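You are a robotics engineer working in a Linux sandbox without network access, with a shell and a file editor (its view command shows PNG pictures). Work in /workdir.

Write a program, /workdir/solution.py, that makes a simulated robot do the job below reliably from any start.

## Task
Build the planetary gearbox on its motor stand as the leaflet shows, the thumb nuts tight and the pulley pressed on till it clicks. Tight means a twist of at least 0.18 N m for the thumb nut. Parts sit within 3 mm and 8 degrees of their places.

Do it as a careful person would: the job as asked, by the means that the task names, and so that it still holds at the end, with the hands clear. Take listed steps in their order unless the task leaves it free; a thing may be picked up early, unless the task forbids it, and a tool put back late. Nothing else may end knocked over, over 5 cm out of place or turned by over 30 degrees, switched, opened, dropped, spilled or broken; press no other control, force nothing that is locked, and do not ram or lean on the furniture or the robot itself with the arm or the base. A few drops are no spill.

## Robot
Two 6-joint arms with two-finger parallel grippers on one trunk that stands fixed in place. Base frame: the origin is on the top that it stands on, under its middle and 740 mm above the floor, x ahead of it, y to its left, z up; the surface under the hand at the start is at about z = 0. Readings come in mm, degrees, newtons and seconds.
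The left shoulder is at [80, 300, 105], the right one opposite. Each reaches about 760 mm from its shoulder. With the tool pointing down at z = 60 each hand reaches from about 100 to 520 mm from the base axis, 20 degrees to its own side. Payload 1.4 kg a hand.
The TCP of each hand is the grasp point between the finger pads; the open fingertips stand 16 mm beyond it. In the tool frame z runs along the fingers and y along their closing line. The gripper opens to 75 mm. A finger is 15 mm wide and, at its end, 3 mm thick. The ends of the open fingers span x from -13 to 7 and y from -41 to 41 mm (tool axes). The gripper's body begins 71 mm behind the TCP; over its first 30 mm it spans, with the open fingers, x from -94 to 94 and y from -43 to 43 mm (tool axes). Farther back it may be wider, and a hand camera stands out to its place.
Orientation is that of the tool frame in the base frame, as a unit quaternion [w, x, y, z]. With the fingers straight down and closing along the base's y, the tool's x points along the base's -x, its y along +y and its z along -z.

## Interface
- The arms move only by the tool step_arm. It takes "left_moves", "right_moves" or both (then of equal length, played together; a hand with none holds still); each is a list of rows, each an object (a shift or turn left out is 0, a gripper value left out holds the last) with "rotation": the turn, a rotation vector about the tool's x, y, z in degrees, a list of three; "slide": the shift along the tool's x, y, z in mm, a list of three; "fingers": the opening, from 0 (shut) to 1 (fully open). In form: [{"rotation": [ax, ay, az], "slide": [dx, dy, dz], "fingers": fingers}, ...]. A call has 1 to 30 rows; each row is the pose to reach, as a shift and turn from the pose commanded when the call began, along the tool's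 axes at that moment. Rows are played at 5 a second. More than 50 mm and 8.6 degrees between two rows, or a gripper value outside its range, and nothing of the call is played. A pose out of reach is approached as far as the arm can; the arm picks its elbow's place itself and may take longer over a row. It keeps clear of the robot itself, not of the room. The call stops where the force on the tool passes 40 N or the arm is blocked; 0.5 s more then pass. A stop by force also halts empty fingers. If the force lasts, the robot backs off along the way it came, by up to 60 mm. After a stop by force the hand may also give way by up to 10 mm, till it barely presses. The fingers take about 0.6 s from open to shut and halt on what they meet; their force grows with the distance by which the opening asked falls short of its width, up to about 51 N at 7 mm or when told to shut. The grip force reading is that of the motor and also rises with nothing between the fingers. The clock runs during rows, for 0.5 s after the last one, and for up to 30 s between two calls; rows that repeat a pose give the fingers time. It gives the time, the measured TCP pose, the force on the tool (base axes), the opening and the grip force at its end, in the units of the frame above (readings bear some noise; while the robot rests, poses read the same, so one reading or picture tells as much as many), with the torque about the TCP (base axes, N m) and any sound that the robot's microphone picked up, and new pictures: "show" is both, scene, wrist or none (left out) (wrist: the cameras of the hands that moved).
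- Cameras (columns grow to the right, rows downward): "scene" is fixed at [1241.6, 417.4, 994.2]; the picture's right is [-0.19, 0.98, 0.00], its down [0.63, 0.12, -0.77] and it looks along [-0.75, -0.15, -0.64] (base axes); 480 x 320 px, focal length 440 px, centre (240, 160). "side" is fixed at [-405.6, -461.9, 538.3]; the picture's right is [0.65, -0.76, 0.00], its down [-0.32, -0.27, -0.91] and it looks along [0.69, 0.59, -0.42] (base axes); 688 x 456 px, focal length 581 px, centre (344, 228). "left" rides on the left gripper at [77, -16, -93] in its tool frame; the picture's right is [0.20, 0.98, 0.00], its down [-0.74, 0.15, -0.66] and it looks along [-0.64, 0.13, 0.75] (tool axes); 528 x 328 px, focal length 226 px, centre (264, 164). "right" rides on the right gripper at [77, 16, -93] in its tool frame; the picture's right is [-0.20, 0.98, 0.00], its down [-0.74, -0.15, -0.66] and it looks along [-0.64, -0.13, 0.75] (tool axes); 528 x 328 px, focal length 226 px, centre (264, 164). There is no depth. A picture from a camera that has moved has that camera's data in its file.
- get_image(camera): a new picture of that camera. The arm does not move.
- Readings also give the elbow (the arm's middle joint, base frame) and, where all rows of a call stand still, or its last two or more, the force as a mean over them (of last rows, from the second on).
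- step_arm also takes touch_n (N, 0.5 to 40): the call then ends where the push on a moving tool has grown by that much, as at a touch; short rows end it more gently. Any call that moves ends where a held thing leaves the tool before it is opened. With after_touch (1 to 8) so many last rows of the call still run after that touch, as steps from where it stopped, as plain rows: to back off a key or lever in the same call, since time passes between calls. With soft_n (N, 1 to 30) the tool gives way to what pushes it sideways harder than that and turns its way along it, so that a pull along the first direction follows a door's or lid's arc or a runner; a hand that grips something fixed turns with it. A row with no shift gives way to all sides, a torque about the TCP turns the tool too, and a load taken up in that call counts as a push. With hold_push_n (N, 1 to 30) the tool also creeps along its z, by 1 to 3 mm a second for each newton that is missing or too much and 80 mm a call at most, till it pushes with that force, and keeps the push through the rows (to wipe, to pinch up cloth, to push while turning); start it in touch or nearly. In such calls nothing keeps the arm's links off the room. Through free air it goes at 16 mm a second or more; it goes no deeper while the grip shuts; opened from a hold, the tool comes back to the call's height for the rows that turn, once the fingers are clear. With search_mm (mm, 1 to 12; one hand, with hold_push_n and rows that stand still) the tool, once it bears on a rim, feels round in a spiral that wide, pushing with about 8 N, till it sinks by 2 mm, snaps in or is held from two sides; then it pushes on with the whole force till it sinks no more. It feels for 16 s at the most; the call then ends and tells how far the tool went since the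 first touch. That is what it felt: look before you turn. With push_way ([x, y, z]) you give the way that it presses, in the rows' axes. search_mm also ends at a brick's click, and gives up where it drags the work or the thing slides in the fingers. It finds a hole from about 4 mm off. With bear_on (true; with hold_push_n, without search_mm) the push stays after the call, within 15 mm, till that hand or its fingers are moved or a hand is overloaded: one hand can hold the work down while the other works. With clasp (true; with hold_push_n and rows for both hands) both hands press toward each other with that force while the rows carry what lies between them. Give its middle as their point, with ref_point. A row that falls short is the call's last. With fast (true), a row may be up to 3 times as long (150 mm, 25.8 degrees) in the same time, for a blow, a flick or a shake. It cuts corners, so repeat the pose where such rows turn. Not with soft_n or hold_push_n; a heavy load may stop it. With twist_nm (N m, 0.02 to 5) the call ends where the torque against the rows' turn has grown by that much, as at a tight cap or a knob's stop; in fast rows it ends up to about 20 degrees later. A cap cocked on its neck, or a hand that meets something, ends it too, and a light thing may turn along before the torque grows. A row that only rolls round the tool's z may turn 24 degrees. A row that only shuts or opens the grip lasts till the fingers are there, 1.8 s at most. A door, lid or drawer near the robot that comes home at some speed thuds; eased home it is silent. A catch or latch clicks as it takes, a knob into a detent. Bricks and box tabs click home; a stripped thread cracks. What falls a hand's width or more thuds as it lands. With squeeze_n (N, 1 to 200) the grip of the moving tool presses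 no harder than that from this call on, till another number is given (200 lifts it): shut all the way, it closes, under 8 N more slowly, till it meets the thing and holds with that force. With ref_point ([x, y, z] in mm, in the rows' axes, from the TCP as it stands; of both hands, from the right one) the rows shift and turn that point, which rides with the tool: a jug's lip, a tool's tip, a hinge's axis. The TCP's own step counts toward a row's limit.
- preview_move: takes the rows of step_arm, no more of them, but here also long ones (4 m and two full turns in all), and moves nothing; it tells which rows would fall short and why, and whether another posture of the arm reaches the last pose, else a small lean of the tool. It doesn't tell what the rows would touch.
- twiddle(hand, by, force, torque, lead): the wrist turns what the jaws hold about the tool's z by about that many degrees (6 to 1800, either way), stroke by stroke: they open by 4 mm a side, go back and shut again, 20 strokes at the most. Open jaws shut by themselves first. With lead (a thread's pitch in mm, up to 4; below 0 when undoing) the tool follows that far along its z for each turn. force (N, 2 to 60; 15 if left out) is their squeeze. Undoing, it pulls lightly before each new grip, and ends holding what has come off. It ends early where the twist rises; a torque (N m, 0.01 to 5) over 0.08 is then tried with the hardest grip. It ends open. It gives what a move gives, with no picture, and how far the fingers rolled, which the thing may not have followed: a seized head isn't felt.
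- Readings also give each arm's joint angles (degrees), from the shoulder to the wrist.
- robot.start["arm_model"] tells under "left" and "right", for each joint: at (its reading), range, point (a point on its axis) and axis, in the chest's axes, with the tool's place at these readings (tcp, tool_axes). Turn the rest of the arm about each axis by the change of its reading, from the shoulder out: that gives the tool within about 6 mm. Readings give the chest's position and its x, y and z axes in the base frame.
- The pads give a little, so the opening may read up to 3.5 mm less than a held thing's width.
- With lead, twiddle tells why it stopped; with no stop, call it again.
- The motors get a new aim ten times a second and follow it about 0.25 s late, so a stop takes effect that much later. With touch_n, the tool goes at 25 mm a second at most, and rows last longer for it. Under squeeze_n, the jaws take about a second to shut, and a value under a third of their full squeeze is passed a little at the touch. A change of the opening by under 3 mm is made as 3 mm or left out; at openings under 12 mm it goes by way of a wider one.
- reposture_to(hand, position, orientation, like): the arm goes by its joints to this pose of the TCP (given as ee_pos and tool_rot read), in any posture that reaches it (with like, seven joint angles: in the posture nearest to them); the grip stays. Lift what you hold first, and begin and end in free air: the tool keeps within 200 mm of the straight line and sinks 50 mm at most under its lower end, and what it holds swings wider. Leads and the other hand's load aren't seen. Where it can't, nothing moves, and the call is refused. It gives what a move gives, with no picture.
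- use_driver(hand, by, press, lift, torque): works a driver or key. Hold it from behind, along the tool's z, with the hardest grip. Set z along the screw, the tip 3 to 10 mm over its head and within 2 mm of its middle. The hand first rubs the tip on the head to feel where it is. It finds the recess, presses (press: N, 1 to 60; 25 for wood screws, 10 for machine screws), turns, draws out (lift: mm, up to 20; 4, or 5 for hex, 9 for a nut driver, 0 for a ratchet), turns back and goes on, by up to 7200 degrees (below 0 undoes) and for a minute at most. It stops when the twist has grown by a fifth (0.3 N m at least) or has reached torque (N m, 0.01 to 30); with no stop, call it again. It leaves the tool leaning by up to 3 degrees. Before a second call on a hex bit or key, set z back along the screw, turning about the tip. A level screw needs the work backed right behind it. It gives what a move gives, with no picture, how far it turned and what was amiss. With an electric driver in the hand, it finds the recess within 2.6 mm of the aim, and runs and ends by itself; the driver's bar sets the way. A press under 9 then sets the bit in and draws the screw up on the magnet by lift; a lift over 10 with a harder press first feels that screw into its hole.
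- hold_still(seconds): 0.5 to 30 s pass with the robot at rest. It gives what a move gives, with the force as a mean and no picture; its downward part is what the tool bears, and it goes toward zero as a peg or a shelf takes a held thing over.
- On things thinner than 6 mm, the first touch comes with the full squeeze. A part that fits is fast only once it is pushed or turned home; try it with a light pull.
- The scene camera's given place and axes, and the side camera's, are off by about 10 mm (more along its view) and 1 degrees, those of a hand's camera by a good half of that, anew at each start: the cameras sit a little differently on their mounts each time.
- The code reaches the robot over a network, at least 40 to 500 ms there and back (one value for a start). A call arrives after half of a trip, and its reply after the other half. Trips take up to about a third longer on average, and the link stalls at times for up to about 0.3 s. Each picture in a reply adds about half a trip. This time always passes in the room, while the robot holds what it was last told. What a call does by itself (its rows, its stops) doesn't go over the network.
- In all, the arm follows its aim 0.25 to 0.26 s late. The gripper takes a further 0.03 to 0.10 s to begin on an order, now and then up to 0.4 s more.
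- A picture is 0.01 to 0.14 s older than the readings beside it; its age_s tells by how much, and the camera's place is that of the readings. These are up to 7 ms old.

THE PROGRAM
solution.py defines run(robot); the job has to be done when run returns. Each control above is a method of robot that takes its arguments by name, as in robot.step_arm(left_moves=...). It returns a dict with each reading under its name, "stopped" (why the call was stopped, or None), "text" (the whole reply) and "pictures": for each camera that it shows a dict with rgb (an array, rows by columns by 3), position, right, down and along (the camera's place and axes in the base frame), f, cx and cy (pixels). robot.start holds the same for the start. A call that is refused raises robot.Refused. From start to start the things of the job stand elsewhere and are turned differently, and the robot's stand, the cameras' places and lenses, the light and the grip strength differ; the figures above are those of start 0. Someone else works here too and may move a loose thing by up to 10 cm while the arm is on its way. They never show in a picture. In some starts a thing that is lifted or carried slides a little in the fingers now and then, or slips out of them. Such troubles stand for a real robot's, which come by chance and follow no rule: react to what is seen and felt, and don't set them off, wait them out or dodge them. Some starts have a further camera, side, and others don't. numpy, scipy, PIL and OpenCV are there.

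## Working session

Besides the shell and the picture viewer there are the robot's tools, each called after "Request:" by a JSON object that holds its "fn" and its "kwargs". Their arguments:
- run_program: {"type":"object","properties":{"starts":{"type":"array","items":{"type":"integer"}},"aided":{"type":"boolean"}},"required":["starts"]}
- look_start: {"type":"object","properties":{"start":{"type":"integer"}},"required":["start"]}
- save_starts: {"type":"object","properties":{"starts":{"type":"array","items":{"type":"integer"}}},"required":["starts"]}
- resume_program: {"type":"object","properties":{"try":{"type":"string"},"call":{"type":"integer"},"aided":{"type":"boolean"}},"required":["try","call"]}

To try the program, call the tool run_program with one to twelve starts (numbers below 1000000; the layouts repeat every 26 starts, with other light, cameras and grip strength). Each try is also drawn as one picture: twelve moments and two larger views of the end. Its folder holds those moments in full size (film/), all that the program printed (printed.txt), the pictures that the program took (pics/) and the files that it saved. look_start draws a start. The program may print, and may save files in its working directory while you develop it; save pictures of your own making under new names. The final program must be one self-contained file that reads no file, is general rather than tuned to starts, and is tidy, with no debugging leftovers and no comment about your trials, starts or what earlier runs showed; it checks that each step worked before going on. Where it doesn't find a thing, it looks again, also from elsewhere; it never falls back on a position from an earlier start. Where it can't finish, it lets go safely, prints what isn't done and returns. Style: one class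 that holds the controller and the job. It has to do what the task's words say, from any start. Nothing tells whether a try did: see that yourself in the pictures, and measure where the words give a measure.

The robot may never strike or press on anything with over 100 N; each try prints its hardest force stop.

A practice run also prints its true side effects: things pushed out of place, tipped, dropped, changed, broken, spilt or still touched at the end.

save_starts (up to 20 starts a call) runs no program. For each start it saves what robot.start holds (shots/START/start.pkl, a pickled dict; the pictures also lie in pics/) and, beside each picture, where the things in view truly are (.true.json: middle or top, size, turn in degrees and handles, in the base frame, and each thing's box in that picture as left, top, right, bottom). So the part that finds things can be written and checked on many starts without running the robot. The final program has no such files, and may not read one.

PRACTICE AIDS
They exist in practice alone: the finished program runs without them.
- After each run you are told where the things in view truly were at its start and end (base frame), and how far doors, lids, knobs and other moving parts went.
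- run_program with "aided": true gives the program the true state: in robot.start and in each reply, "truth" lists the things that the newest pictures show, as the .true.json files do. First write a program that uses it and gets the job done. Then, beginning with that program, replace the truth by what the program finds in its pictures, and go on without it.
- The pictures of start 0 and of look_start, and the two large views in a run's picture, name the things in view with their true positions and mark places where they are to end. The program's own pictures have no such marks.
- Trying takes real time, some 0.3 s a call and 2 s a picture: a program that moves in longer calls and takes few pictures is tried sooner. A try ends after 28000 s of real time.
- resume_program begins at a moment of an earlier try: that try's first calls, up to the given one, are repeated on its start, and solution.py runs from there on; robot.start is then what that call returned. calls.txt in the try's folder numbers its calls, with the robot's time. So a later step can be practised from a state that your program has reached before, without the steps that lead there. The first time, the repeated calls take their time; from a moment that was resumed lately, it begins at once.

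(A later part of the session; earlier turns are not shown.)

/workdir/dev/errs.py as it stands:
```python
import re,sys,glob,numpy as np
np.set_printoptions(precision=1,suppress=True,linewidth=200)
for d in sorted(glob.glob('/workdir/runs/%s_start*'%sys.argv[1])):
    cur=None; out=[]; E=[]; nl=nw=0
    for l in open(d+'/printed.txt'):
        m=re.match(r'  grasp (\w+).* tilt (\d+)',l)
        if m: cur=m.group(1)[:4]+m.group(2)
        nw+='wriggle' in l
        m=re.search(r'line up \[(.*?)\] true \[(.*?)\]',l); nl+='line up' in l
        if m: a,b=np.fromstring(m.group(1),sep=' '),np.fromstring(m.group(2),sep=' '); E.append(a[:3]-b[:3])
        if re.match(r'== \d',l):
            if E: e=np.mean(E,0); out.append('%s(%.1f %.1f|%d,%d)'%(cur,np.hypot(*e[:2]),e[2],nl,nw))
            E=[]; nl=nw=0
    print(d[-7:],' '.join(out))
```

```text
    #911 line up [ 0.83  0.45 15.11  0.05 -0.2   0.12] 
   #912 t=1764 step_arm {'stops so far': '1, the hardest at 40 N'}
    #913 line up [-0.87 -1.13 17.94 -0.05 -0.18  0.08] 
   #914 t=1768 step_arm {'stops so far': '1, the hardest at 40 N'}
    #915 line up [ 0.28 -0.14 18.53 -0.09 -0.08 -0.21] 
   #916 t=1772 step_arm {'stops so far': '1, the hardest at 40 N'}
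    #916 sink 10.0 [ 0.23  0.2   8.9  -0.16 -0.02 -0.19] 
   #917 t=1775 step_arm {'stops so far': '1, the hardest at 40 N'}
    #917 sink 6.0 [ 1.21  0.93  5.53  0.1  -0.07 -0.21] 
   #918 t=1776 step_arm {'stops so far': '1, the hardest at 40 N'}
   #919 t=1777 step_arm {'stops so far': '1, the hardest at 40 N'}
    #919 press [-3.2, 0.5, 15.4] [432.3 200.1 132.7]  
   #920 t=1778 step_arm {'heard': 'snap', 'stops so far': '1, the hardest at 40 N'}
    #920 press [1.8, -0.3, 26.4] [431.3 201.  127.3]  
   #921 t=1780 step_arm {'stops so far': '1, the hardest at 40 N'}
    #922 seen [ 0.71 -0.69 -1.45 -0.25 -0.35 -0.31] 
   #923 t=1782 step_arm {'stops so far': '1, the hardest at 40 N'}
   #924 t=1783 step_arm {'stops so far': '1, the hardest at 40 N'}
   #925 t=1785 step_arm {'stops so far': '1, the hardest at 40 N'}
    #926 free [ 0.63 -0.32 -1.38 -0.45 -0.42 -0.34] 
  TRUE stand [434.93 198.73] 118.0 carr(-0.2 -0.1 56.0 y-59 t0) sun(-0.7 0.3 61.0 y0 t0) plan(-30.2 0.1 61.0 y-14 t0) plan(15.2 -25.2 84.0 y15 t0) plan(14.3 26.3 84.0 y14 t0) ring(-0.7 -0.3 56.0 y-0 t0) gear(0.3 0.3 75.0 y-59 t0) carr(0.1 0.7 79.0 y-58 t0) plan(14.8 -26.1 61.0 y13 t0) plan(-29.8 -1.2 84.0 y-13 t0) plan(14.3 26.3 61.0 y-13 t0) ring(0.4 -0.4 80.0 y-0 t0) outp(0.1 0.7 98.0 y-58 t0) cove(-0.5 0.1 105.0 y-0 t0) bear(-0.2 1.2 110.0 y-0 t0)
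== 19 call 926 t=1785 real 7640 cpu 151
   #927 t=1791 step_arm {'stops so far': '1, the hardest at 40 N'}
   #928 t=1792 step_arm {'stops so far': '1, the hardest at 40 N'}
The gearbox is built.
  TRUE stand [434.93 198.73] 118.0 carr(-0.2 -0.1 56.0 y-59 t0) sun(-0.7 0.3 61.0 y0 t0) plan(-30.2 0.1 61.0 y-14 t0) plan(15.2 -25.2 84.0 y15 t0) plan(14.3 26.3 84.0 y14 t0) ring(-0.7 -0.3 56.0 y-0 t0) gear(0.3 0.3 75.0 y-59 t0) carr(0.1 0.7 79.0 y-58 t0) plan(14.8 -26.1 61.0 y13 t0) plan(-29.8 -1.2 84.0 y-13 t0) plan(14.3 26.3 61.0 y-13 t0) ring(0.4 -0.4 80.0 y-0 t0) outp(0.1 0.7 98.0 y-58 t0) cove(-0.5 0.1 105.0 y-0 t0) bear(-0.2 1.2 110.0 y-0 t0)
END built 19 real 7931

start 47: the program ran to its end; ended at 1808 s after 846 calls; force stops 0; side effects: none; picture: runs/036_start47/film.png
truly, at the start (base frame, mm): gearbox motor stand middle [371.0, 80.0, 61.0], turned -81.0 degrees; planet carrier middle [96.0, 125.0, 12.0], turned 125.0 degrees; sun gear middle [238.0, -252.0, 7.0], turned 128.0 degrees; planet gear middle [209.0, 137.0, 7.0], turned 104.0 degrees; planet gear middle [266.0, -441.0, 7.0], turned -140.0 degrees; planet gear middle [274.0, -110.0, 7.0], turned -73.0 degrees; ring gear middle [433.0, 234.0, 12.0], turned -2.0 degrees; geared carrier plate middle [117.0, 462.0, 12.0], turned -103.0 degrees; planet carrier middle [403.0, 410.0, 12.0], turned -36.0 degrees; planet gear middle [491.0, 56.0, 7.0], turned -50.0 degrees; planet gear middle [348.0, -61.0, 7.0], turned 37.0 degrees; planet gear middle [277.0, -31.0, 7.0], turned 74.0 degrees; ring gear middle [283.0, 241.0, 12.0], turned -90.0 degrees; output plate middle [272.0, 409.0, 18.0], turned -54.0 degrees; gearbox cover middle [597.0, -75.0, 7.0], turned 153.0 degrees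; ball bearing middle [599.0, -214.0, 5.0], turned 127.0 degrees
truly, at the end (base frame, mm): gearbox motor stand middle [364.0, 78.0, 61.0], turned -71.0 degrees; planet carrier middle [372.0, 75.0, 68.0], turned 47.0 degrees; sun gear middle [367.0, 69.0, 68.0], turned -135.0 degrees; planet gear middle [376.0, 41.0, 68.0], turned 80.0 degrees; planet gear middle [337.0, 75.0, 91.0], turned -39.0 degrees; planet gear middle [376.0, 41.0, 91.0], turned -8.0 degrees; ring gear middle [365.0, 75.0, 93.0], turned -71.0 degrees; geared carrier plate middle [369.0, 62.0, 87.0], turned -73.0 degrees; planet carrier middle [359.0, 70.0, 91.0], turned 169.0 degrees; planet gear middle [386.0, 91.0, 91.0], turned 110.0 degrees; planet gear middle [338.0, 76.0, 68.0], turned 171.0 degrees; planet gear middle [387.0, 91.0, 68.0], turned 54.0 degrees; ring gear middle [364.0, 75.0, 68.0], turned -71.0 degrees; output plate middle [369.0, 62.0, 116.0], turned -71.0 degrees; gearbox cover middle [373.0, 68.0, 111.0], turned 169.0 degrees; ball bearing middle [367.0, 69.0, 114.0], turned -146.0 degrees
7 -0.2 84.0 y-13 t0) ring(0.8 0.0 80.0 y0 t0) gear(1.2 0.2 75.0 y58 t0) carr(1.3 -0.4 79.0 y59 t0) plan(15.3 -26.0 84.0 y-14 t0) plan(17.1 25.2 61.0 y-13 t0) plan(15.3 -26.0 61.0 y-10 t0) ring(1.2 1.0 56.0 y0 t0) outp(1.2 0.4 98.0 y59 t0) cove(1.4 0.4 105.0 y0 t0) bear(1.0 0.1 110.0 y0 t0)
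== fail4 call 804 t=1722 real 6717 cpu 145
Step 19 (pulley): a short straight move is out of reach.
  TRUE stand [367.42  68.07] 109.0 carr(1.5 0.0 56.0 y58 t0) sun(1.0 0.1 61.0 y-4 t0) plan(-28.4 0.7 61.0 y-14 t0) plan(16.1 25.6 84.0 y-13 t0) plan(-28.7 -0.2 84.0 y-13 t0) ring(0.8 0.0 80.0 y0 t0) gear(1.2 0.2 75.0 y58 t0) carr(1.3 -0.4 79.0 y59 t0) plan(15.3 -26.0 84.0 y-14 t0) plan(17.1 25.2 61.0 y-13 t0) plan(15.3 -26.0 61.0 y-10 t0) ring(1.2 1.0 56.0 y0 t0) outp(1.2 0.4 98.0 y59 t0) cove(1.4 0.4 105.0 y0 t0) bear(1.0 0.1 110.0 y0 t0)
== fail5 call 806 t=1724 real 6720 cpu 145
Step 19 (pulley): the pulley cannot be seated as it is held.
  grasp pulley left at [141.  11.] cost 1.3 tilt 10 direct True q [ 73.   9. 114.  46.  91.  -2.]
    width 38.1 inhand [-1.17 -1.39  0.83 -0.24  0.34 -0.03]
    #832 line up [ 0.6   0.35 17.21 -0.1  -0.26  0.1 ] 
    #834 line up [ 0.1  -0.4  18.31 -0.09  0.14 -0.18] 
    #835 sink 10.0 [ 0.39 -0.69  9.31 -0.1  -0.25  0.22] 
    #836 sink 6.0 [-0.08  0.31  7.51 -0.17  0.22 -0.05] 
   #838 t=1796 step_arm {'heard': 'snap'}
    #838 press [3.0, -0.5, 19.8] [362.6  66.9 136.2]  
    #840 seen [ 0.02 -0.19 -1.23 -0.1   0.04 -0.45] 
    #844 free [-0.14 -0.01 -1.14 -0.13  0.16 -0.58] 
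  TRUE stand [367.42  68.07] 109.0 carr(1.5 0.0 56.0 y58 t0) sun(1.0 0.1 61.0 y-4 t0) plan(-28.4 0.7 61.0 y-14 t0) plan(16.5 26.5 84.0 y-13 t0) plan(-28.4 0.7 84.0 y-12 t0) ring(0.8 0.0 80.0 y0 t0) gear(1.2 0.2 75.0 y58 t0) carr(0.8 0.8 79.0 y-60 t0) plan(15.6 -25.0 84.0 y-14 t0) plan(17.1 25.2 61.0 y-13 t0) plan(15.3 -26.0 61.0 y-10 t0) ring(1.2 1.0 56.0 y0 t0) outp(1.2 0.5 98.0 y-60 t0) cove(1.4 0.4 105.0 y0 t0) bear(1.0 0.1 110.0 y0 t0)
== 19 call 844 t=1803 real 7006 cpu 151
The gearbox is built.
  TRUE stand [367.42  68.07] 109.0 carr(1.5 0.0 56.0 y58 t0) sun(1.0 0.1 61.0 y-4 t0) plan(-28.4 0.7 61.0 y-14 t0) plan(16.5 26.5 84.0 y-13 t0) plan(-28.4 0.7 84.0 y-12 t0) ring(0.8 0.0 80.0 y0 t0) gear(1.2 0.2 75.0 y58 t0) carr(0.8 0.8 79.0 y-60 t0) plan(15.6 -25.0 84.0 y-14 t0) plan(17.1 25.2 61.0 y-13 t0) plan(15.3 -26.0 61.0 y-10 t0) ring(1.2 1.0 56.0 y0 t0) outp(1.2 0.5 98.0 y-60 t0) cove(1.4 0.4 105.0 y0 t0) bear(1.0 0.1 110.0 y0 t0)
END built 19 real 7274

start 2605: the program ran to its end; ended at 1492 s after 729 calls; force stops 0; side effects: none; picture: runs/036_start2605/film.png
truly, at the start (base frame, mm): gearbox motor stand middle [350.0, 149.0, 61.0], turned -93.0 degrees; planet carrier middle [299.0, 470.0, 12.0], turned 81.0 degrees; sun gear middle [310.0, -295.0, 7.0], turned -133.0 degrees; planet gear middle [335.0, -21.0, 7.0], turned 60.0 degrees; planet gear middle [380.0, -363.0, 7.0], turned 124.0 degrees; planet gear middle [396.0, -259.0, 7.0], turned -7.0 degrees; ring gear middle [457.0, 352.0, 12.0], turned 0.0 degrees; geared carrier plate middle [276.0, 608.0, 12.0], turned 104.0 degrees; planet carrier middle [181.0, 455.0, 12.0], turned -175.0 degrees; planet gear middle [128.0, 61.0, 7.0], turned 90.0 degrees; planet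 gear middle [229.0, 54.0, 7.0], turned -43.0 degrees; planet gear middle [184.0, -134.0, 7.0], turned -27.0 degrees; ring gear middle [283.0, 291.0, 12.0], turned -90.0 degrees; output plate middle [87.0, 151.0, 18.0], turned 82.0 degrees; gearbox cover middle [524.0, -13.0, 7.0], turned 123.0 degrees; ball bearing middle [512.0, -334.0, 5.0], turned 37.0 degrees
truly, at the end (base frame, mm): gearbox motor stand middle [348.0, 152.0, 61.0], turned -96.0 degrees; planet carrier middle [354.0, 145.0, 91.0], turned 23.0 degrees; sun gear middle [347.0, 141.0, 68.0], turned -36.0 degrees; planet gear middle [344.0, 112.0, 68.0], turned 54.0 degrees; planet gear middle [323.0, 159.0, 91.0], turned -125.0 degrees; planet gear middle [344.0, 112.0, 91.0], turned -5.0 degrees; ring gear middle [341.0, 139.0, 93.0], turned 24.0 degrees; geared carrier plate middle [354.0, 145.0, 87.0], turned 24.0 degrees; planet carrier middle [341.0, 146.0, 68.0], turned 144.0 degrees; planet gear middle [323.0, 159.0, 68.0], turned 145.0 degrees; planet gear middle [374.0, 154.0, 68.0], turned -5.0 degrees; planet gear middle [374.0, 154.0, 91.0], turned 114.0 degrees; ring gear middle [348.0, 148.0, 68.0], turned -96.0 degrees; output plate middle [354.0, 144.0, 116.0], turned 23.0 degrees; gearbox cover middle [352.0, 137.0, 111.0], turned 144.0 degrees; ball bearing middle [512.0, -334.0, 5.0], turned 37.0 degrees
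-0.1 -0.   0.4]  true [([349.0, 152.0, 61.0], -95.0, 0)]
    #685 stroke 220 [ 0.2 -0.   0.5]  true [([349.0, 152.0, 61.0], -95.0, 0)]
    #687 stroke 0 [-0.1  0.3 -0.6]  true [([349.0, 152.0, 61.0], -95.0, 0)]
    #689 stroke 220 [-0.5  0.4 -0.4]  true [([349.0, 152.0, 61.0], -95.0, 0)]
    #691 stroke 0 [-0.2 -0.9  1.3]  true [([349.0, 152.0, 61.0], -95.0, 0)]
   look 218 BAD ['planet 0.30 c1.00 s0 e0.2 x1.7']
    #693 stroke 220 [1.1 0.6 1.2]  true [([349.0, 152.0, 61.0], -95.0, 0)]
    #695 stroke 0 [ 0.5  0.1 -0.2]  true [([349.0, 152.0, 61.0], -95.0, 0)]
   look 220 BAD ['planet 0.28 c1.00 s0 e0.2 x1.7']
    #697 stroke 220 [ 0.1  0.  -0.1]  true [([349.0, 152.0, 61.0], -95.0, 0)]
    #699 stroke 0 [0.5 0.8 0. ]  true [([349.0, 152.0, 61.0], -95.0, 0)]
    #701 stroke 220 [-0.5 -0.4  0.2]  true [([349.0, 152.0, 61.0], -95.0, 0)]
    #703 stroke 0 [ 0.5 -0.6 -0.2]  true [([349.0, 152.0, 61.0], -95.0, 0)]
    #705 stroke 220 [-0.1  0.4 -0.2]  true [([349.0, 152.0, 61.0], -95.0, 0)]
    #707 stroke 0 [ 0.2  1.7 -0.1]  true [([349.0, 152.0, 61.0], -95.0, 0)]
    #709 stroke 220 [-0.7 -0.5 -0.2]  true [([349.0, 152.0, 61.0], -95.0, 0)]
    #711 stroke 0 [-1.2 -1.  -0.7]  true [([349.0, 152.0, 61.0], -95.0, 0)]
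    #713 stroke 220 [ 1.7  0.4 -0.7]  true [([348.0, 152.0, 61.0], -96.0, 0)]
    #715 stroke 0 [ 0.9 -0.2  1.6]  true [([348.0, 152.0, 61.0], -96.0, 0)]
    #717 stroke 220 [ 0.9 -0.1  0.6]  true [([348.0, 152.0, 61.0], -96.0, 0)]
    #724 twists [0.0, 0.28, 0.39, 0.42]  true [([348.0, 152.0, 61.0], -96.0, 0)]
  TRUE stand [346.9  141.56] 84.0 carr(0.5 -0.1 79.0 y59 t0) sun(-0.5 -0.2 61.0 y-0 t0) plan(-29.7 -0.2 61.0 y15 t0) plan(14.8 25.6 84.0 y-14 t0) plan(-29.7 -0.2 84.0 y-14 t0) ring(0.1 -0.0 80.0 y0 t0) gear(0.4 -0.2 75.0 y-60 t0) carr(0.1 -0.2 56.0 y-60 t0) plan(14.8 25.6 61.0 y-14 t0) plan(15.2 -25.6 61.0 y-14 t0) plan(15.2 -25.6 84.0 y15 t0) ring(0.0 -0.4 56.0 y0 t0) outp(-0.5 -0.2 98.0 y59 t0) cove(-0.7 0.1 105.0 y-0 t0)
== 16 call 727 t=1488 real 4292 cpu 129
TIME
Not done: nut, bearing, pulley.
  TRUE stand [346.9  141.56] 84.0 carr(0.5 -0.1 79.0 y59 t0) sun(-0.5 -0.2 61.0 y-0 t0) plan(-29.7 -0.2 61.0 y15 t0) plan(14.8 25.6 84.0 y-14 t0) plan(-29.7 -0.2 84.0 y-14 t0) ring(0.1 -0.0 80.0 y0 t0) gear(0.4 -0.2 75.0 y-60 t0) carr(0.1 -0.2 56.0 y-60 t0) plan(14.8 25.6 61.0 y-14 t0) plan(15.2 -25.6 61.0 y-14 t0) plan(15.2 -25.6 84.0 y15 t0) ring(0.0 -0.4 56.0 y0 t0) outp(-0.5 -0.2 98.0 y59 t0) cove(-0.7 0.1 105.0 y-0 t0)
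END built 16 real 4553

start 2610: the program ran to its end; ended at 333 s after 149 calls; force stops 0; side effects: gb base is still touched; picture: runs/036_start2610/film.png
truly, at the start (base frame, mm): gearbox motor stand middle [374.0, 117.0, 61.0], turned -85.0 degrees; planet carrier middle [378.0, 426.0, 12.0], turned -95.0 degrees; sun gear middle [413.0, -256.0, 7.0], turned 69.0 degrees; planet gear middle [256.0, 123.0, 7.0], turned 1.0 degrees; planet gear middle [266.0, -132.0, 7.0], turned -1.0 degrees; planet gear middle [348.0, -279.0, 7.0], turned 63.0 degrees; ring gear middle [397.0, 289.0, 12.0], turned -111.0 degrees; geared carrier plate middle [270.0, 625.0, 12.0], turned 90.0 degrees; planet carrier middle [428.0, 541.0, 12.0], turned -58.0 degrees; planet gear middle [173.0, -10.0, 7.0], turned 95.0 degrees; planet gear middle [122.0, 140.0, 7.0], turned -161.0 degrees; planet gear middle [266.0, 25.0, 7.0], turned -160.0 degrees; ring gear middle [205.0, 351.0, 12.0], turned 120.0 degrees; output plate middle [268.0, 489.0, 18.0], turned 87.0 degrees; gearbox cover middle [480.0, -93.0, 7.0], turned 87.0 degrees; ball bearing middle [349.0, -144.0, 5.0], turned 156.0 degrees
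truly, at the end (base frame, mm): gearbox motor stand middle [203.0, 196.0, 137.0], turned -90.0 degrees; planet carrier middle [190.0, 197.0, 147.0], turned 167.0 degrees; sun gear middle [413.0, -256.0, 7.0], turned 69.0 degrees; planet gear middle [256.0, 123.0, 7.0], turned 1.0 degrees; planet gear middle [266.0, -132.0, 7.0], turned -1.0 degrees; planet gear middle [348.0, -279.0, 7.0], turned 63.0 degrees; ring gear middle [397.0, 289.0, 12.0], turned -111.0 degrees; geared carrier plate middle [270.0, 625.0, 12.0], turned 90.0 degrees; planet carrier middle [198.0, 167.0, 153.0], turned -133.0 degrees; planet gear middle [173.0, -10.0, 7.0], turned 95.0 degrees; planet gear middle [122.0, 140.0, 7.0], turned -161.0 degrees; planet gear middle [266.0, 25.0, 7.0], turned -160.0 degrees; ring gear middle [205.0, 351.0, 12.0], turned 120.0 degrees; output plate middle [268.0, 489.0, 18.0], turned 87.0 degrees; gearbox cover middle [480.0, -93.0, 7.0], turned 87.0 degrees; ball bearing middle [349.0, -144.0, 5.0], turned 156.0 degrees
] 95.0 carr(7.8 6.3 55.0 y-13 t6) carr(-9.3 -13.6 46.0 y53 t22)
== fail2 call 107 t=239 real 269 cpu 31
Step 1 (carrier): the carrier does not sit in its place.
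   look 45 BAD ['carrier 0.24 c1.00 s10 e0.8 x1.8']
   look 46 BAD ['carrier 0.30 c0.99 s5 e1.0 x1.7']
  TRUE stand [374.73 106.53] 94.0 carr(10.1 7.2 55.0 y-10 t7) carr(-6.0 -13.9 47.0 y56 t21)
== fail3 call 113 t=248 real 279 cpu 34
Step 1 (carrier): the carrier is not where it was seen.
   look 48 BAD ['carrier 0.23 c0.98 s8 e0.8 x1.7']
  TRUE stand [374.73 106.53] 94.0 carr(11.0 7.1 54.0 y-10 t7) carr(-6.0 -13.9 47.0 y56 t21)
== fail4 call 119 t=258 real 288 cpu 37
Step 1 (carrier): the carrier is not where it was seen.
   look 49 BAD ['carrier 0.23 c0.98 s8 e0.8 x1.7']
   look 50 BAD ['carrier 0.22 c1.00 s7 e0.2 x1.4']
  TRUE stand [374.73 107.53] 94.0 carr(7.4 11.7 54.0 y-33 t6) carr(-5.3 2.5 62.0 y36 t6)
== fail5 call 125 t=268 real 302 cpu 40
Step 1 (carrier): the carrier is not where it was seen.
   look 51 BAD ['carrier 0.17 c0.95 s3 e0.6 x1.4']
   look 52 BAD ['stand 0.16 c0.92 s2 e0.6 x1.1', 'carrier 0.18 c0.81 s11 e0.6 x1.3']
  TRUE stand [358.61 122.68] 37.0 carr(11.4 4.5 64.0 y-43 t4) carr(-3.3 -4.1 70.0 y26 t4)
== fail6 call 131 t=280 real 325 cpu 44
Step 1 (carrier): the carrier is not where it was seen.
   look 53 BAD ['stand 0.17 c0.90 s3 e0.6 x1.1', 'carrier 0.20 c0.81 s12 e0.6 x1.3']
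   look 54 BAD ['stand 0.17 c0.96 s1 e0.8 x1.0', 'carrier 0.17 c1.00 s8 e1.0 x1.3']
  TRUE stand [365.48  94.44] -25.0 carr(5.6 -1.5 78.0 y-38 t25) carr(-12.9 -13.5 73.0 y28 t25)
== fail7 call 137 t=300 real 361 cpu 48
Step 1 (carrier): the carrier is not where it was seen.
   look 55 BAD ['stand 0.15 c0.96 s3 e0.7 x1.0', 'carrier 0.19 c1.00 s2 e1.0 x1.3']
   look 56 BAD ['stand 0.10 c0.78 s2 e0.7 x1.1', 'carrier 0.12 c0.56 s4 e0.4 x1.4']
  TRUE stand [370.27 133.07] 152.0 carr(9.4 6.6 67.0 y-43 t16) carr(-13.5 2.0 71.0 y20 t18)
== fail8 call 144 t=321 real 404 cpu 53
Step 1 (carrier): the carrier is not where it was seen.
   look 57 BAD ['stand 0.11 c0.80 s3 e0.6 x1.1', 'carrier 0.11 c0.73 s3 e0.6 x1.4']
  TRUE stand [370.36 134.23] 153.0 carr(9.6 6.6 65.0 y-43 t15) carr(-13.4 2.5 70.0 y19 t18)
== end call 147 t=326 real 411 cpu 53
Not done: carrier, sun, planet, planet, planet, ring, geared plate, carrier, planet, planet, planet, ring, output plate, cover, nut, nut, nut, bearing, pulley.
  TRUE stand [203.  185.5] 90.0 carr(9.8 5.7 63.0 y-43 t9) carr(-13.0 -0.1 66.0 y17 t13)
END built 0 real 562
```

```bash
cd /workdir; for s in 27 30 33 34 39 40 29 45 47 2605; do echo "--- $s"; grep -E "^Step|^Squaring|^Draw|^Find|'stopped'|out of reach, appr|DROP|landed|heard" runs/036_start$s/printed.txt | grep -v snap | cut -c1-250 | head -30; done
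```

```text
--- 27
Step 7 (geared plate): the geared plate is not where it was seen.
--- 30
Step 17 (nut): the nut does not go into its seat.
Step 17 (nut): the nut does not go into its seat.
Step 17 (nut): the nut does not go into its seat.
--- 33
--- 34
Step 3 (planet): the planet is not where it was seen.
Step 10 (planet): no clear way was found for the left arm.
Step 11 (planet): the planet is out of reach.
Step 11 (planet): the planet is out of reach.
Step 11 (planet): the planet is out of reach.
Step 11 (planet): the planet is out of reach.
Step 11 (planet): the planet is out of reach.
Step 11 (planet): the planet is out of reach.
Step 11 (planet): the planet is out of reach.
Step 11 (planet): the planet is out of reach.
--- 39
Step 2 (sun): the sun is not where it was seen.
Step 8 (carrier): the carrier is not where it was seen.
Step 8 (carrier): the carrier is not where it was seen.
Step 8 (carrier): the carrier is not where it was seen.
Step 8 (carrier): the carrier is not where it was seen.
Step 17 (nut): the nut is not where it was seen.
   #887 t=1730 step_arm {'stopped': 'stopped in row 2 (left hand): the force on the tool passed its limit at 40 N (the readings are from after the stop); the commanded pose is now the measured one', 'stops so far': '1, the hardest at 40 N', 'stopped 
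--- 40
--- 29
Step 1 (carrier): the carrier is not where it was seen.
Step 10 (planet): no clear way was found for the right arm.
Step 10 (planet): no clear way was found for the right arm.
   #561 t=1195 step_arm {'stopped': 'stopped in row 12 (right hand): the held thing left the tool; the commanded pose is now the measured one', 'stopped in row 12 (right hand)': 'the held thing left the tool; the commanded pose is now the measured on
Step 16 (nut): the stroke round the nut was stopped: stopped in row 12 (right hand): the held thing left the tool; the commanded pose is now the measured one.
   #571 t=1218 step_arm {'stopped': 'stopped in row 13 (right hand): the held thing left the tool; the commanded pose is now the measured one', 'stopped in row 13 (right hand)': 'the held thing left the tool; the commanded pose is now the measured on
Step 16 (nut): the stroke round the nut was stopped: stopped in row 13 (right hand): the held thing left the tool; the commanded pose is now the measured one.
--- 45
Step 1 (carrier): a short straight move is out of reach.
   #395 t=836 step_arm {'stopped': 'stopped in row 8 (left hand): the held thing left the tool; the commanded pose is now the measured one', 'stopped in row 8 (left hand)': 'the held thing left the tool; the commanded pose is now the measured one'}
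Step 13 (output plate): the arm was stopped: stopped in row 8 (left hand): the held thing left the tool; the commanded pose is now the measured one.
   #871 t=1678 step_arm {'stopped': 'stopped in row 2 (left hand): the force on the tool passed its limit at 40 N (the readings are from after the stop); the commanded pose is now the measured one', 'stops so far': '1, the hardest at 40 N', 'stopped 
--- 47
   #692 t=1498 step_arm {'stopped': 'stopped in row 8 (left hand): the held thing left the tool; the commanded pose is now the measured one', 'stopped in row 8 (left hand)': 'the held thing left the tool; the commanded pose is now the measured one'}
Step 17 (nut): the stroke round the nut was stopped: stopped in row 8 (left hand): the held thing left the tool; the commanded pose is now the measured one.
Step 18 (bearing): a short straight move is out of reach.
Step 18 (bearing): the bearing cannot be seated as it is held.
Step 19 (pulley): a short straight move is out of reach.
Step 19 (pulley): the pulley cannot be seated as it is held.
--- 2605
  DROP carrier 2 [344.6  140.81  65.87]
  landed [('gearbox motor stand', [350.0, 149.0, 61.0], 0), ('planet carrier', [343.0, 142.0, 71.0], 4)]
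  DROP sun 0 [ 305.41 -295.14   69.82]
  landed [('sun gear', [322.0, -290.0, 7.0], 0)]
Step 2 (sun): test drop.
  DROP planet 1 [371.68 156.04  90.51]
  landed [('gearbox motor stand', [350.0, 149.0, 61.0], 0), ('sun gear', [350.0, 139.0, 68.0], 0), ('planet carrier', [343.0, 143.0, 68.0], 0), ('planet gear', [376.0, 153.0, 68.0], 0)]
Step 3 (planet): test drop.
  DROP planet 2 [320.18 156.8   82.54]
  landed [('gearbox motor stand', [350.0, 149.0, 61.0], 0), ('sun gear', [349.0, 139.0, 68.0], 0), ('planet carrier', [343.0, 143.0, 68.0], 0), ('planet gear', [324.0, 155.0, 68.0], 0), ('planet gear', [376.0, 153.0, 68.0], 0)]
Step 4 (planet): test drop.
  DROP planet 0 [329.14 -19.65  69.46]
  landed [('planet gear', [332.0, -22.0, 7.0], 0)]
Step 5 (planet): test drop.
  DROP ring 1 [346.8  142.35 132.99]
  landed [('gearbox motor stand', [350.0, 149.0, 61.0], 0), ('sun gear', [350.0, 139.0, 68.0], 0), ('planet gear', [348.0, 109.0, 68.0], 0), ('planet carrier', [343.0, 143.0, 68.0], 0), ('planet gear', [325.0, 156.0, 68.0], 0), ('planet gear', [376.0
Step 6 (ring): test drop.
  DROP geared plate 2 [346.05 142.    82.87]
  landed [('gearbox motor stand', [350.0, 149.0, 61.0], 0), ('sun gear', [350.0, 139.0, 68.0], 0), ('planet gear', [348.0, 109.0, 68.0], 0), ('geared carrier plate', [356.0, 143.0, 87.0], 0), ('planet carrier', [343.0, 143.0, 68.0], 0), ('planet gear
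  DROP carrier 0 [290.21 464.74  72.78]
  landed [('planet carrier', [293.0, 471.0, 12.0], 0)]
Step 8 (carrier): test drop.
  DROP planet 1 [370.86 155.24 113.82]
  landed [('gearbox motor stand', [350.0, 149.0, 61.0], 0), ('planet carrier', [356.0, 143.0, 91.0], 0), ('sun gear', [349.0, 139.0, 68.0], 0), ('planet gear', [348.0, 109.0, 68.0], 0), ('geared carrier plate', [356.0, 143.0, 87.0], 0), ('planet carr
Step 9 (planet): test drop.
  DROP planet 2 [320.21 157.97 107.2 ]
  landed [('gearbox motor stand', [350.0, 149.0, 61.0], 0), ('planet carrier', [356.0, 143.0, 91.0], 0), ('sun gear', [349.0, 139.0, 68.0], 0), ('planet gear', [348.0, 109.0, 68.0], 0), ('planet gear', [325.0, 156.0, 91.0], 0), ('geared carrier plate
Step 10 (planet): test drop.
  DROP planet 0 [ 394.84 -257.25   66.07]
  landed [('planet gear', [397.0, -260.0, 7.0], 0)]
```

```bash
cd /workdir && python3 dev/errs.py 036; cat > dev/nuts.py <<'EOF'
import sys,re,glob
for d in sorted(glob.glob('/workdir/runs/%s_start*'%sys.argv[1])):
    print('--',d[-7:]); out=[]
    for l in open(d+'/printed.txt'):
        if ' strokes ' in l: out and print(' '.join(out)); out=[l.split('strokes')[1].strip()+':']; continue
        if ' stroke ' not in l and 'twists' not in l: continue
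        m=re.search(r'\(\[([-\d.]+), ([-\d.]+), 61.0\], ([-\d.]+)',l); y=m.group(3) if m else '?..'
        if 'twists' in l: out.append('T['+' '.join('%.2f'%float(x) for x in re.search(r'twists \[(.*?)\]',l).group(1).split(','))+'] '+(m.group(1)+','+m.group(2)+' ' if m else '')+y)
        elif 'stroke 0' not in l: out.append(y[:-2])
    print(' '.join(out))
EOF
python3 dev/nuts.py 036
```

```text
art2605 carr0(0.5 0.8|5,3) sun30(0.4 0.1|4,0) plan0(0.2 -1.0|5,0) plan0(0.5 -0.6|5,0) gear0(0.7 -0.5|3,3) carr0(0.5 0.8|3,0) plan0(0.3 -0.9|3,0) plan0(0.7 -1.4|3,0) outp0(0.5 -0.9|2,3) cove20(0.8 -0.2|2,1)
art2610 
start27 carr0(0.4 0.8|4,1) sun0(0.5 -0.3|1,0) plan0(0.4 -1.0|3,0) plan0(0.4 -0.9|1,0) plan0(0.1 -0.4|1,0) ring10(0.3 -0.3|3,1) gear20(0.3 0.3|2,0) carr0(1.0 0.4|1,0) plan10(0.7 -1.4|3,0) plan0(0.3 -1.1|3,0) plan0(0.3 -1.1|1,0) ring10(0.6 0.7|2,0) outp0(0.6 -0.5|2,0) cove10(0.3 0.6|1,0) bear10(0.3 0.1|3,0)
start29 carr30(0.5 1.1|2,1) sun10(0.6 0.5|1,0) plan0(1.3 -1.0|1,0) plan0(0.9 -0.4|1,0) plan0(0.5 -0.7|3,0) ring10(0.4 0.8|2,0) gear30(0.7 -0.7|2,0) carr0(0.2 0.9|1,0) plan0(0.8 -1.2|4,0) plan0(0.7 -1.0|2,0) plan0(0.9 -0.6|2,0) ring10(0.4 1.3|1,1) outp0(0.3 -0.7|1,0) cove0(0.2 0.4|1,0) bear20(0.3 0.3|2,1)
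start30 carr0(0.7 0.9|1,1) sun10(0.4 0.1|1,0) plan0(0.9 -1.1|2,0) plan0(0.4 -1.0|2,0) plan0(0.7 -0.3|2,0) ring10(0.8 0.3|2,0) gear0(0.6 0.4|2,0) carr10(0.8 1.0|1,1) plan0(0.4 -1.4|2,0) plan0(0.2 -0.7|2,0) plan0(0.8 -1.1|2,0) ring10(0.2 0.6|2,0) outp0(0.2 0.2|3,0) cove15(0.6 0.5|3,1)
start33 carr0(0.5 0.2|1,0) sun0(0.8 0.4|4,1) plan10(0.3 -0.7|2,1) plan0(0.8 -0.8|2,1) plan20(0.3 0.3|2,1) ring20(0.6 0.4|2,0) gear0(0.6 -0.3|4,0) carr10(0.1 0.7|3,0) plan0(0.3 -1.1|3,0) plan10(0.4 -1.4|5,1) plan10(0.3 -0.8|4,0) ring10(0.9 0.5|4,1) outp10(0.6 -0.3|2,1) cove10(0.4 0.3|2,0) bear10(0.5 0.5|4,0)
start34 carr30(0.6 1.1|2,1) sun0(0.8 -0.4|3,1) plan0(0.7 -0.9|2,0) plan0(1.3 -1.1|1,0) plan0(0.4 -0.9|3,0) ring10(0.3 0.5|2,0) gear0(0.5 -0.2|2,0) carr0(0.5 1.0|4,0) plan10(0.1 -0.8|1,0) plan0(1.3 -1.2|1,1)
start39 carr20(0.6 0.5|3,0) sun0(0.8 0.0|3,0) plan0(0.8 -1.4|3,0) plan0(0.5 -1.3|4,0) plan0(0.7 -0.5|1,1) ring10(0.5 0.9|1,0) gear0(0.4 0.1|4,0) carr0(1.1 1.2|1,0) plan0(0.5 -1.2|4,0) plan20(1.0 -0.6|5,1) plan0(0.4 -0.8|2,0) ring10(0.8 0.4|2,0) outp30(0.5 -0.2|3,0) cove15(0.6 0.7|4,0) bear10(0.3 0.3|3,2)
start40 carr0(0.3 0.7|2,1) sun10(0.7 0.0|2,1) plan0(0.6 -0.8|3,0) plan0(0.5 -1.3|1,1) plan0(0.8 -1.0|3,0) ring10(0.7 0.4|3,2) gear0(0.3 -0.2|1,0) carr10(0.6 0.9|2,0) plan0(0.7 -1.4|3,1) plan0(0.3 -0.5|1,0) plan0(0.9 -1.0|1,0) ring10(0.7 0.4|2,5) outp0(0.5 -0.5|1,0) cove0(1.0 0.5|2,0)
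start45 carr10(0.4 0.6|4,1) sun20(0.5 0.4|2,0) plan10(0.7 -0.8|4,1) plan10(0.5 -0.7|2,0) plan10(0.4 -0.7|3,0) ring20(0.1 0.3|3,0) gear10(0.4 -0.4|2,0) carr30(0.2 0.3|3,0) plan20(0.2 -1.4|3,0) plan10(0.2 -0.8|4,0) plan20(0.6 -1.2|2,0) ring20(0.5 0.6|2,0) outp10(0.5 -0.4|2,0) cove20(0.8 0.4|3,0) bear30(0.4 0.3|4,2)
start47 carr0(1.0 0.8|1,0) sun20(1.0 -0.3|2,2) plan10(0.2 -1.0|2,0) plan0(0.1 -0.8|5,0) plan0(0.7 -1.1|1,0) ring10(0.7 0.2|3,0) gear0(0.3 -0.5|2,0) carr0(0.7 1.0|2,0) plan10(0.2 -1.3|3,0) plan0(0.8 -1.3|2,0) plan20(0.8 -1.1|2,0) ring10(0.6 0.8|5,0) outp10(0.8 -0.4|2,0) cove30(1.1 0.3|3,1) bear10(0.6 0.7|2,0)
-- art2605
left tilt 10 span 220: -93 -93 -93 -93 -93 -93 -93 -93 -93 -93 -93 T[0.00 0.38 0.28 0.44 0.48] 349.0,152.0 -95.0
left tilt 10 span 220: -95 -95 -95 -95 -95 -95 -95 -95 -95 -96 -96 T[0.00 0.28 0.39 0.42] 348.0,152.0 -96.0
-- art2610

-- start27
left tilt 10 span 220: 114 114 114 113 113 113 113 113 112 112 112 T[0.00 0.27 0.47] 329.0,154.0 112.0
left tilt 10 span 185: 112 112 112 112 112 112 112 112 112 112 112 112 112 T[0.00 0.28 0.47] 329.0,153.0 112.0
left tilt 10 span 210: 112 112 112 112 112 112 112 112 112 112 112 111 T[0.00 0.30 0.38 0.45] 331.0,154.0 110.0
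-- start29
right tilt 10 span 220: -39 -39 -39 -39 -39 -39 -39 -39 -39 -39 -42 T[0.00 0.32 0.38 0.44] 203.0,-174.0 -42.0
right tilt 0 span 240: -41 -41 -41 -41 -41 -41 -41 -41 -41 ?
right tilt 0 span 235: ?
right tilt 0 span 240: -51 T[0.00 0.46 0.41] 211.0,-173.0 -51.0
right tilt 10 span 160: -51 -51 -51 -51 -51 -51 -51 -51 -51 -51 -51 -51 -51 -51 -51 T[0.00 0.29 0.36 0.39] 210.0,-173.0 -51.0
-- start30
left tilt 0 span 235: 39 39 39 39 39 39 39 39 39 32 T[0.00 0.29 0.39 0.47] 251.0,207.0 33.0
left tilt 10 span 220: 33 34 34 34 34 35 35 35 35 35 18 T[0.00 0.24 0.33 0.25 0.22 0.28 0.28 0.22 0.32 0.31] ?..
-- start33
left tilt 10 span 220: -172 -172 -172 -172 -172 -172 -172 -172 -172 -172 -172 T[0.00 0.42 0.43] 438.0,139.0 -172.0
left tilt 10 span 160: -172 -172 -172 -172 -172 -172 -173 -173 -173 -173 -173 -173 -173 -173 -173 T[0.00 0.23 0.36 0.32 0.32 0.35 0.52] 438.0,138.0 -173.0
left tilt 20 span 125: -173 -173 -173 -173 -173 -173 -173 -173 -173 -172 -172 -172 -172 -172 -172 -172 -172 -172 -172 T[0.00 0.15 0.19 0.28 0.35 0.45] 439.0,139.0 -172.0
-- start34

-- start39
left tilt 10 span 145: -66 -66 -66 -66 -66 -66 -66 -66 -66 -66 -66 -66 -66 -66 -66 -66 -67 T[0.00 0.30 0.32 0.43] 315.0,145.0 -67.0
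left tilt 10 span 200: -66 -66 -66 -66 -66 -66 -66 -66 -66 -66 -66 -66 T[0.00 0.40 0.43] 313.0,146.0 -66.0
left tilt 10 span 180: -66 -66 -66 -66 -66 -66 -66 -66 -66 -65 -65 -65 -66 T[0.00 0.40 0.47] 313.0,145.0 -66.0
-- start40
left tilt 10 span 220: 166 166 166 166 167 167 166 167 167 167 167 T[0.00 0.27 0.33 0.44] 391.0,227.0 164.0
left tilt 10 span 220: 164 164 164 163 163 162 162 162 162 161 161 T[0.00 0.19 0.39 0.33 0.46] 387.0,226.0 161.0
left tilt 10 span 170: 160 160 160 160 160 161 161 161 161 161 161 161 161 160 T[0.00 0.30 0.40 0.35] 388.0,226.0 161.0
-- start45
left tilt 10 span 160: -72 -72 -72 -72 -72 -72 -72 -72 -72 -72 -72 -72 -72 -72 -72 T[0.00 0.26 0.28 0.43 0.48] 436.0,213.0 -72.0
left tilt 10 span 150: -71 -72 -72 -72 -72 -73 -73 -73 -73 -73 -73 -74 -73 -74 -74 -75 T[0.00 0.17 0.28 0.35 0.41] 432.0,211.0 -75.0
left tilt 20 span 100: -75 -75 -75 -75 -75 -75 -75 -75 -75 -75 -75 -75 -75 -75 -75 -75 -75 -75 -75 -75 -75 -75 -75 -75 T[0.00 0.30 0.30 0.41 0.45] 433.0,211.0 -75.0
-- start47
left tilt 10 span 215: -81 -81 -81 -81 -81 -81 -81 -80 -80 -80 -80 T[0.00 0.36 0.27 0.46] 369.0,82.0 -81.0
left tilt 10 span 195: -81 -81 -81 -81 -82 -82 -83 -83 -83 -83 -84 -84 T[0.00 0.22 0.23 0.41 0.36] 366.0,81.0 -84.0
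left tilt 20 span 125: -84 -84 -84 -83 -83 -83 -83 -83 -83 -83 -83 -83 -83 -83 -83 -83 -83 -83 ?
left tilt 20 span 135: -83 T[0.00 0.27 0.43 0.42] 367.0,81.0 -83.0
```

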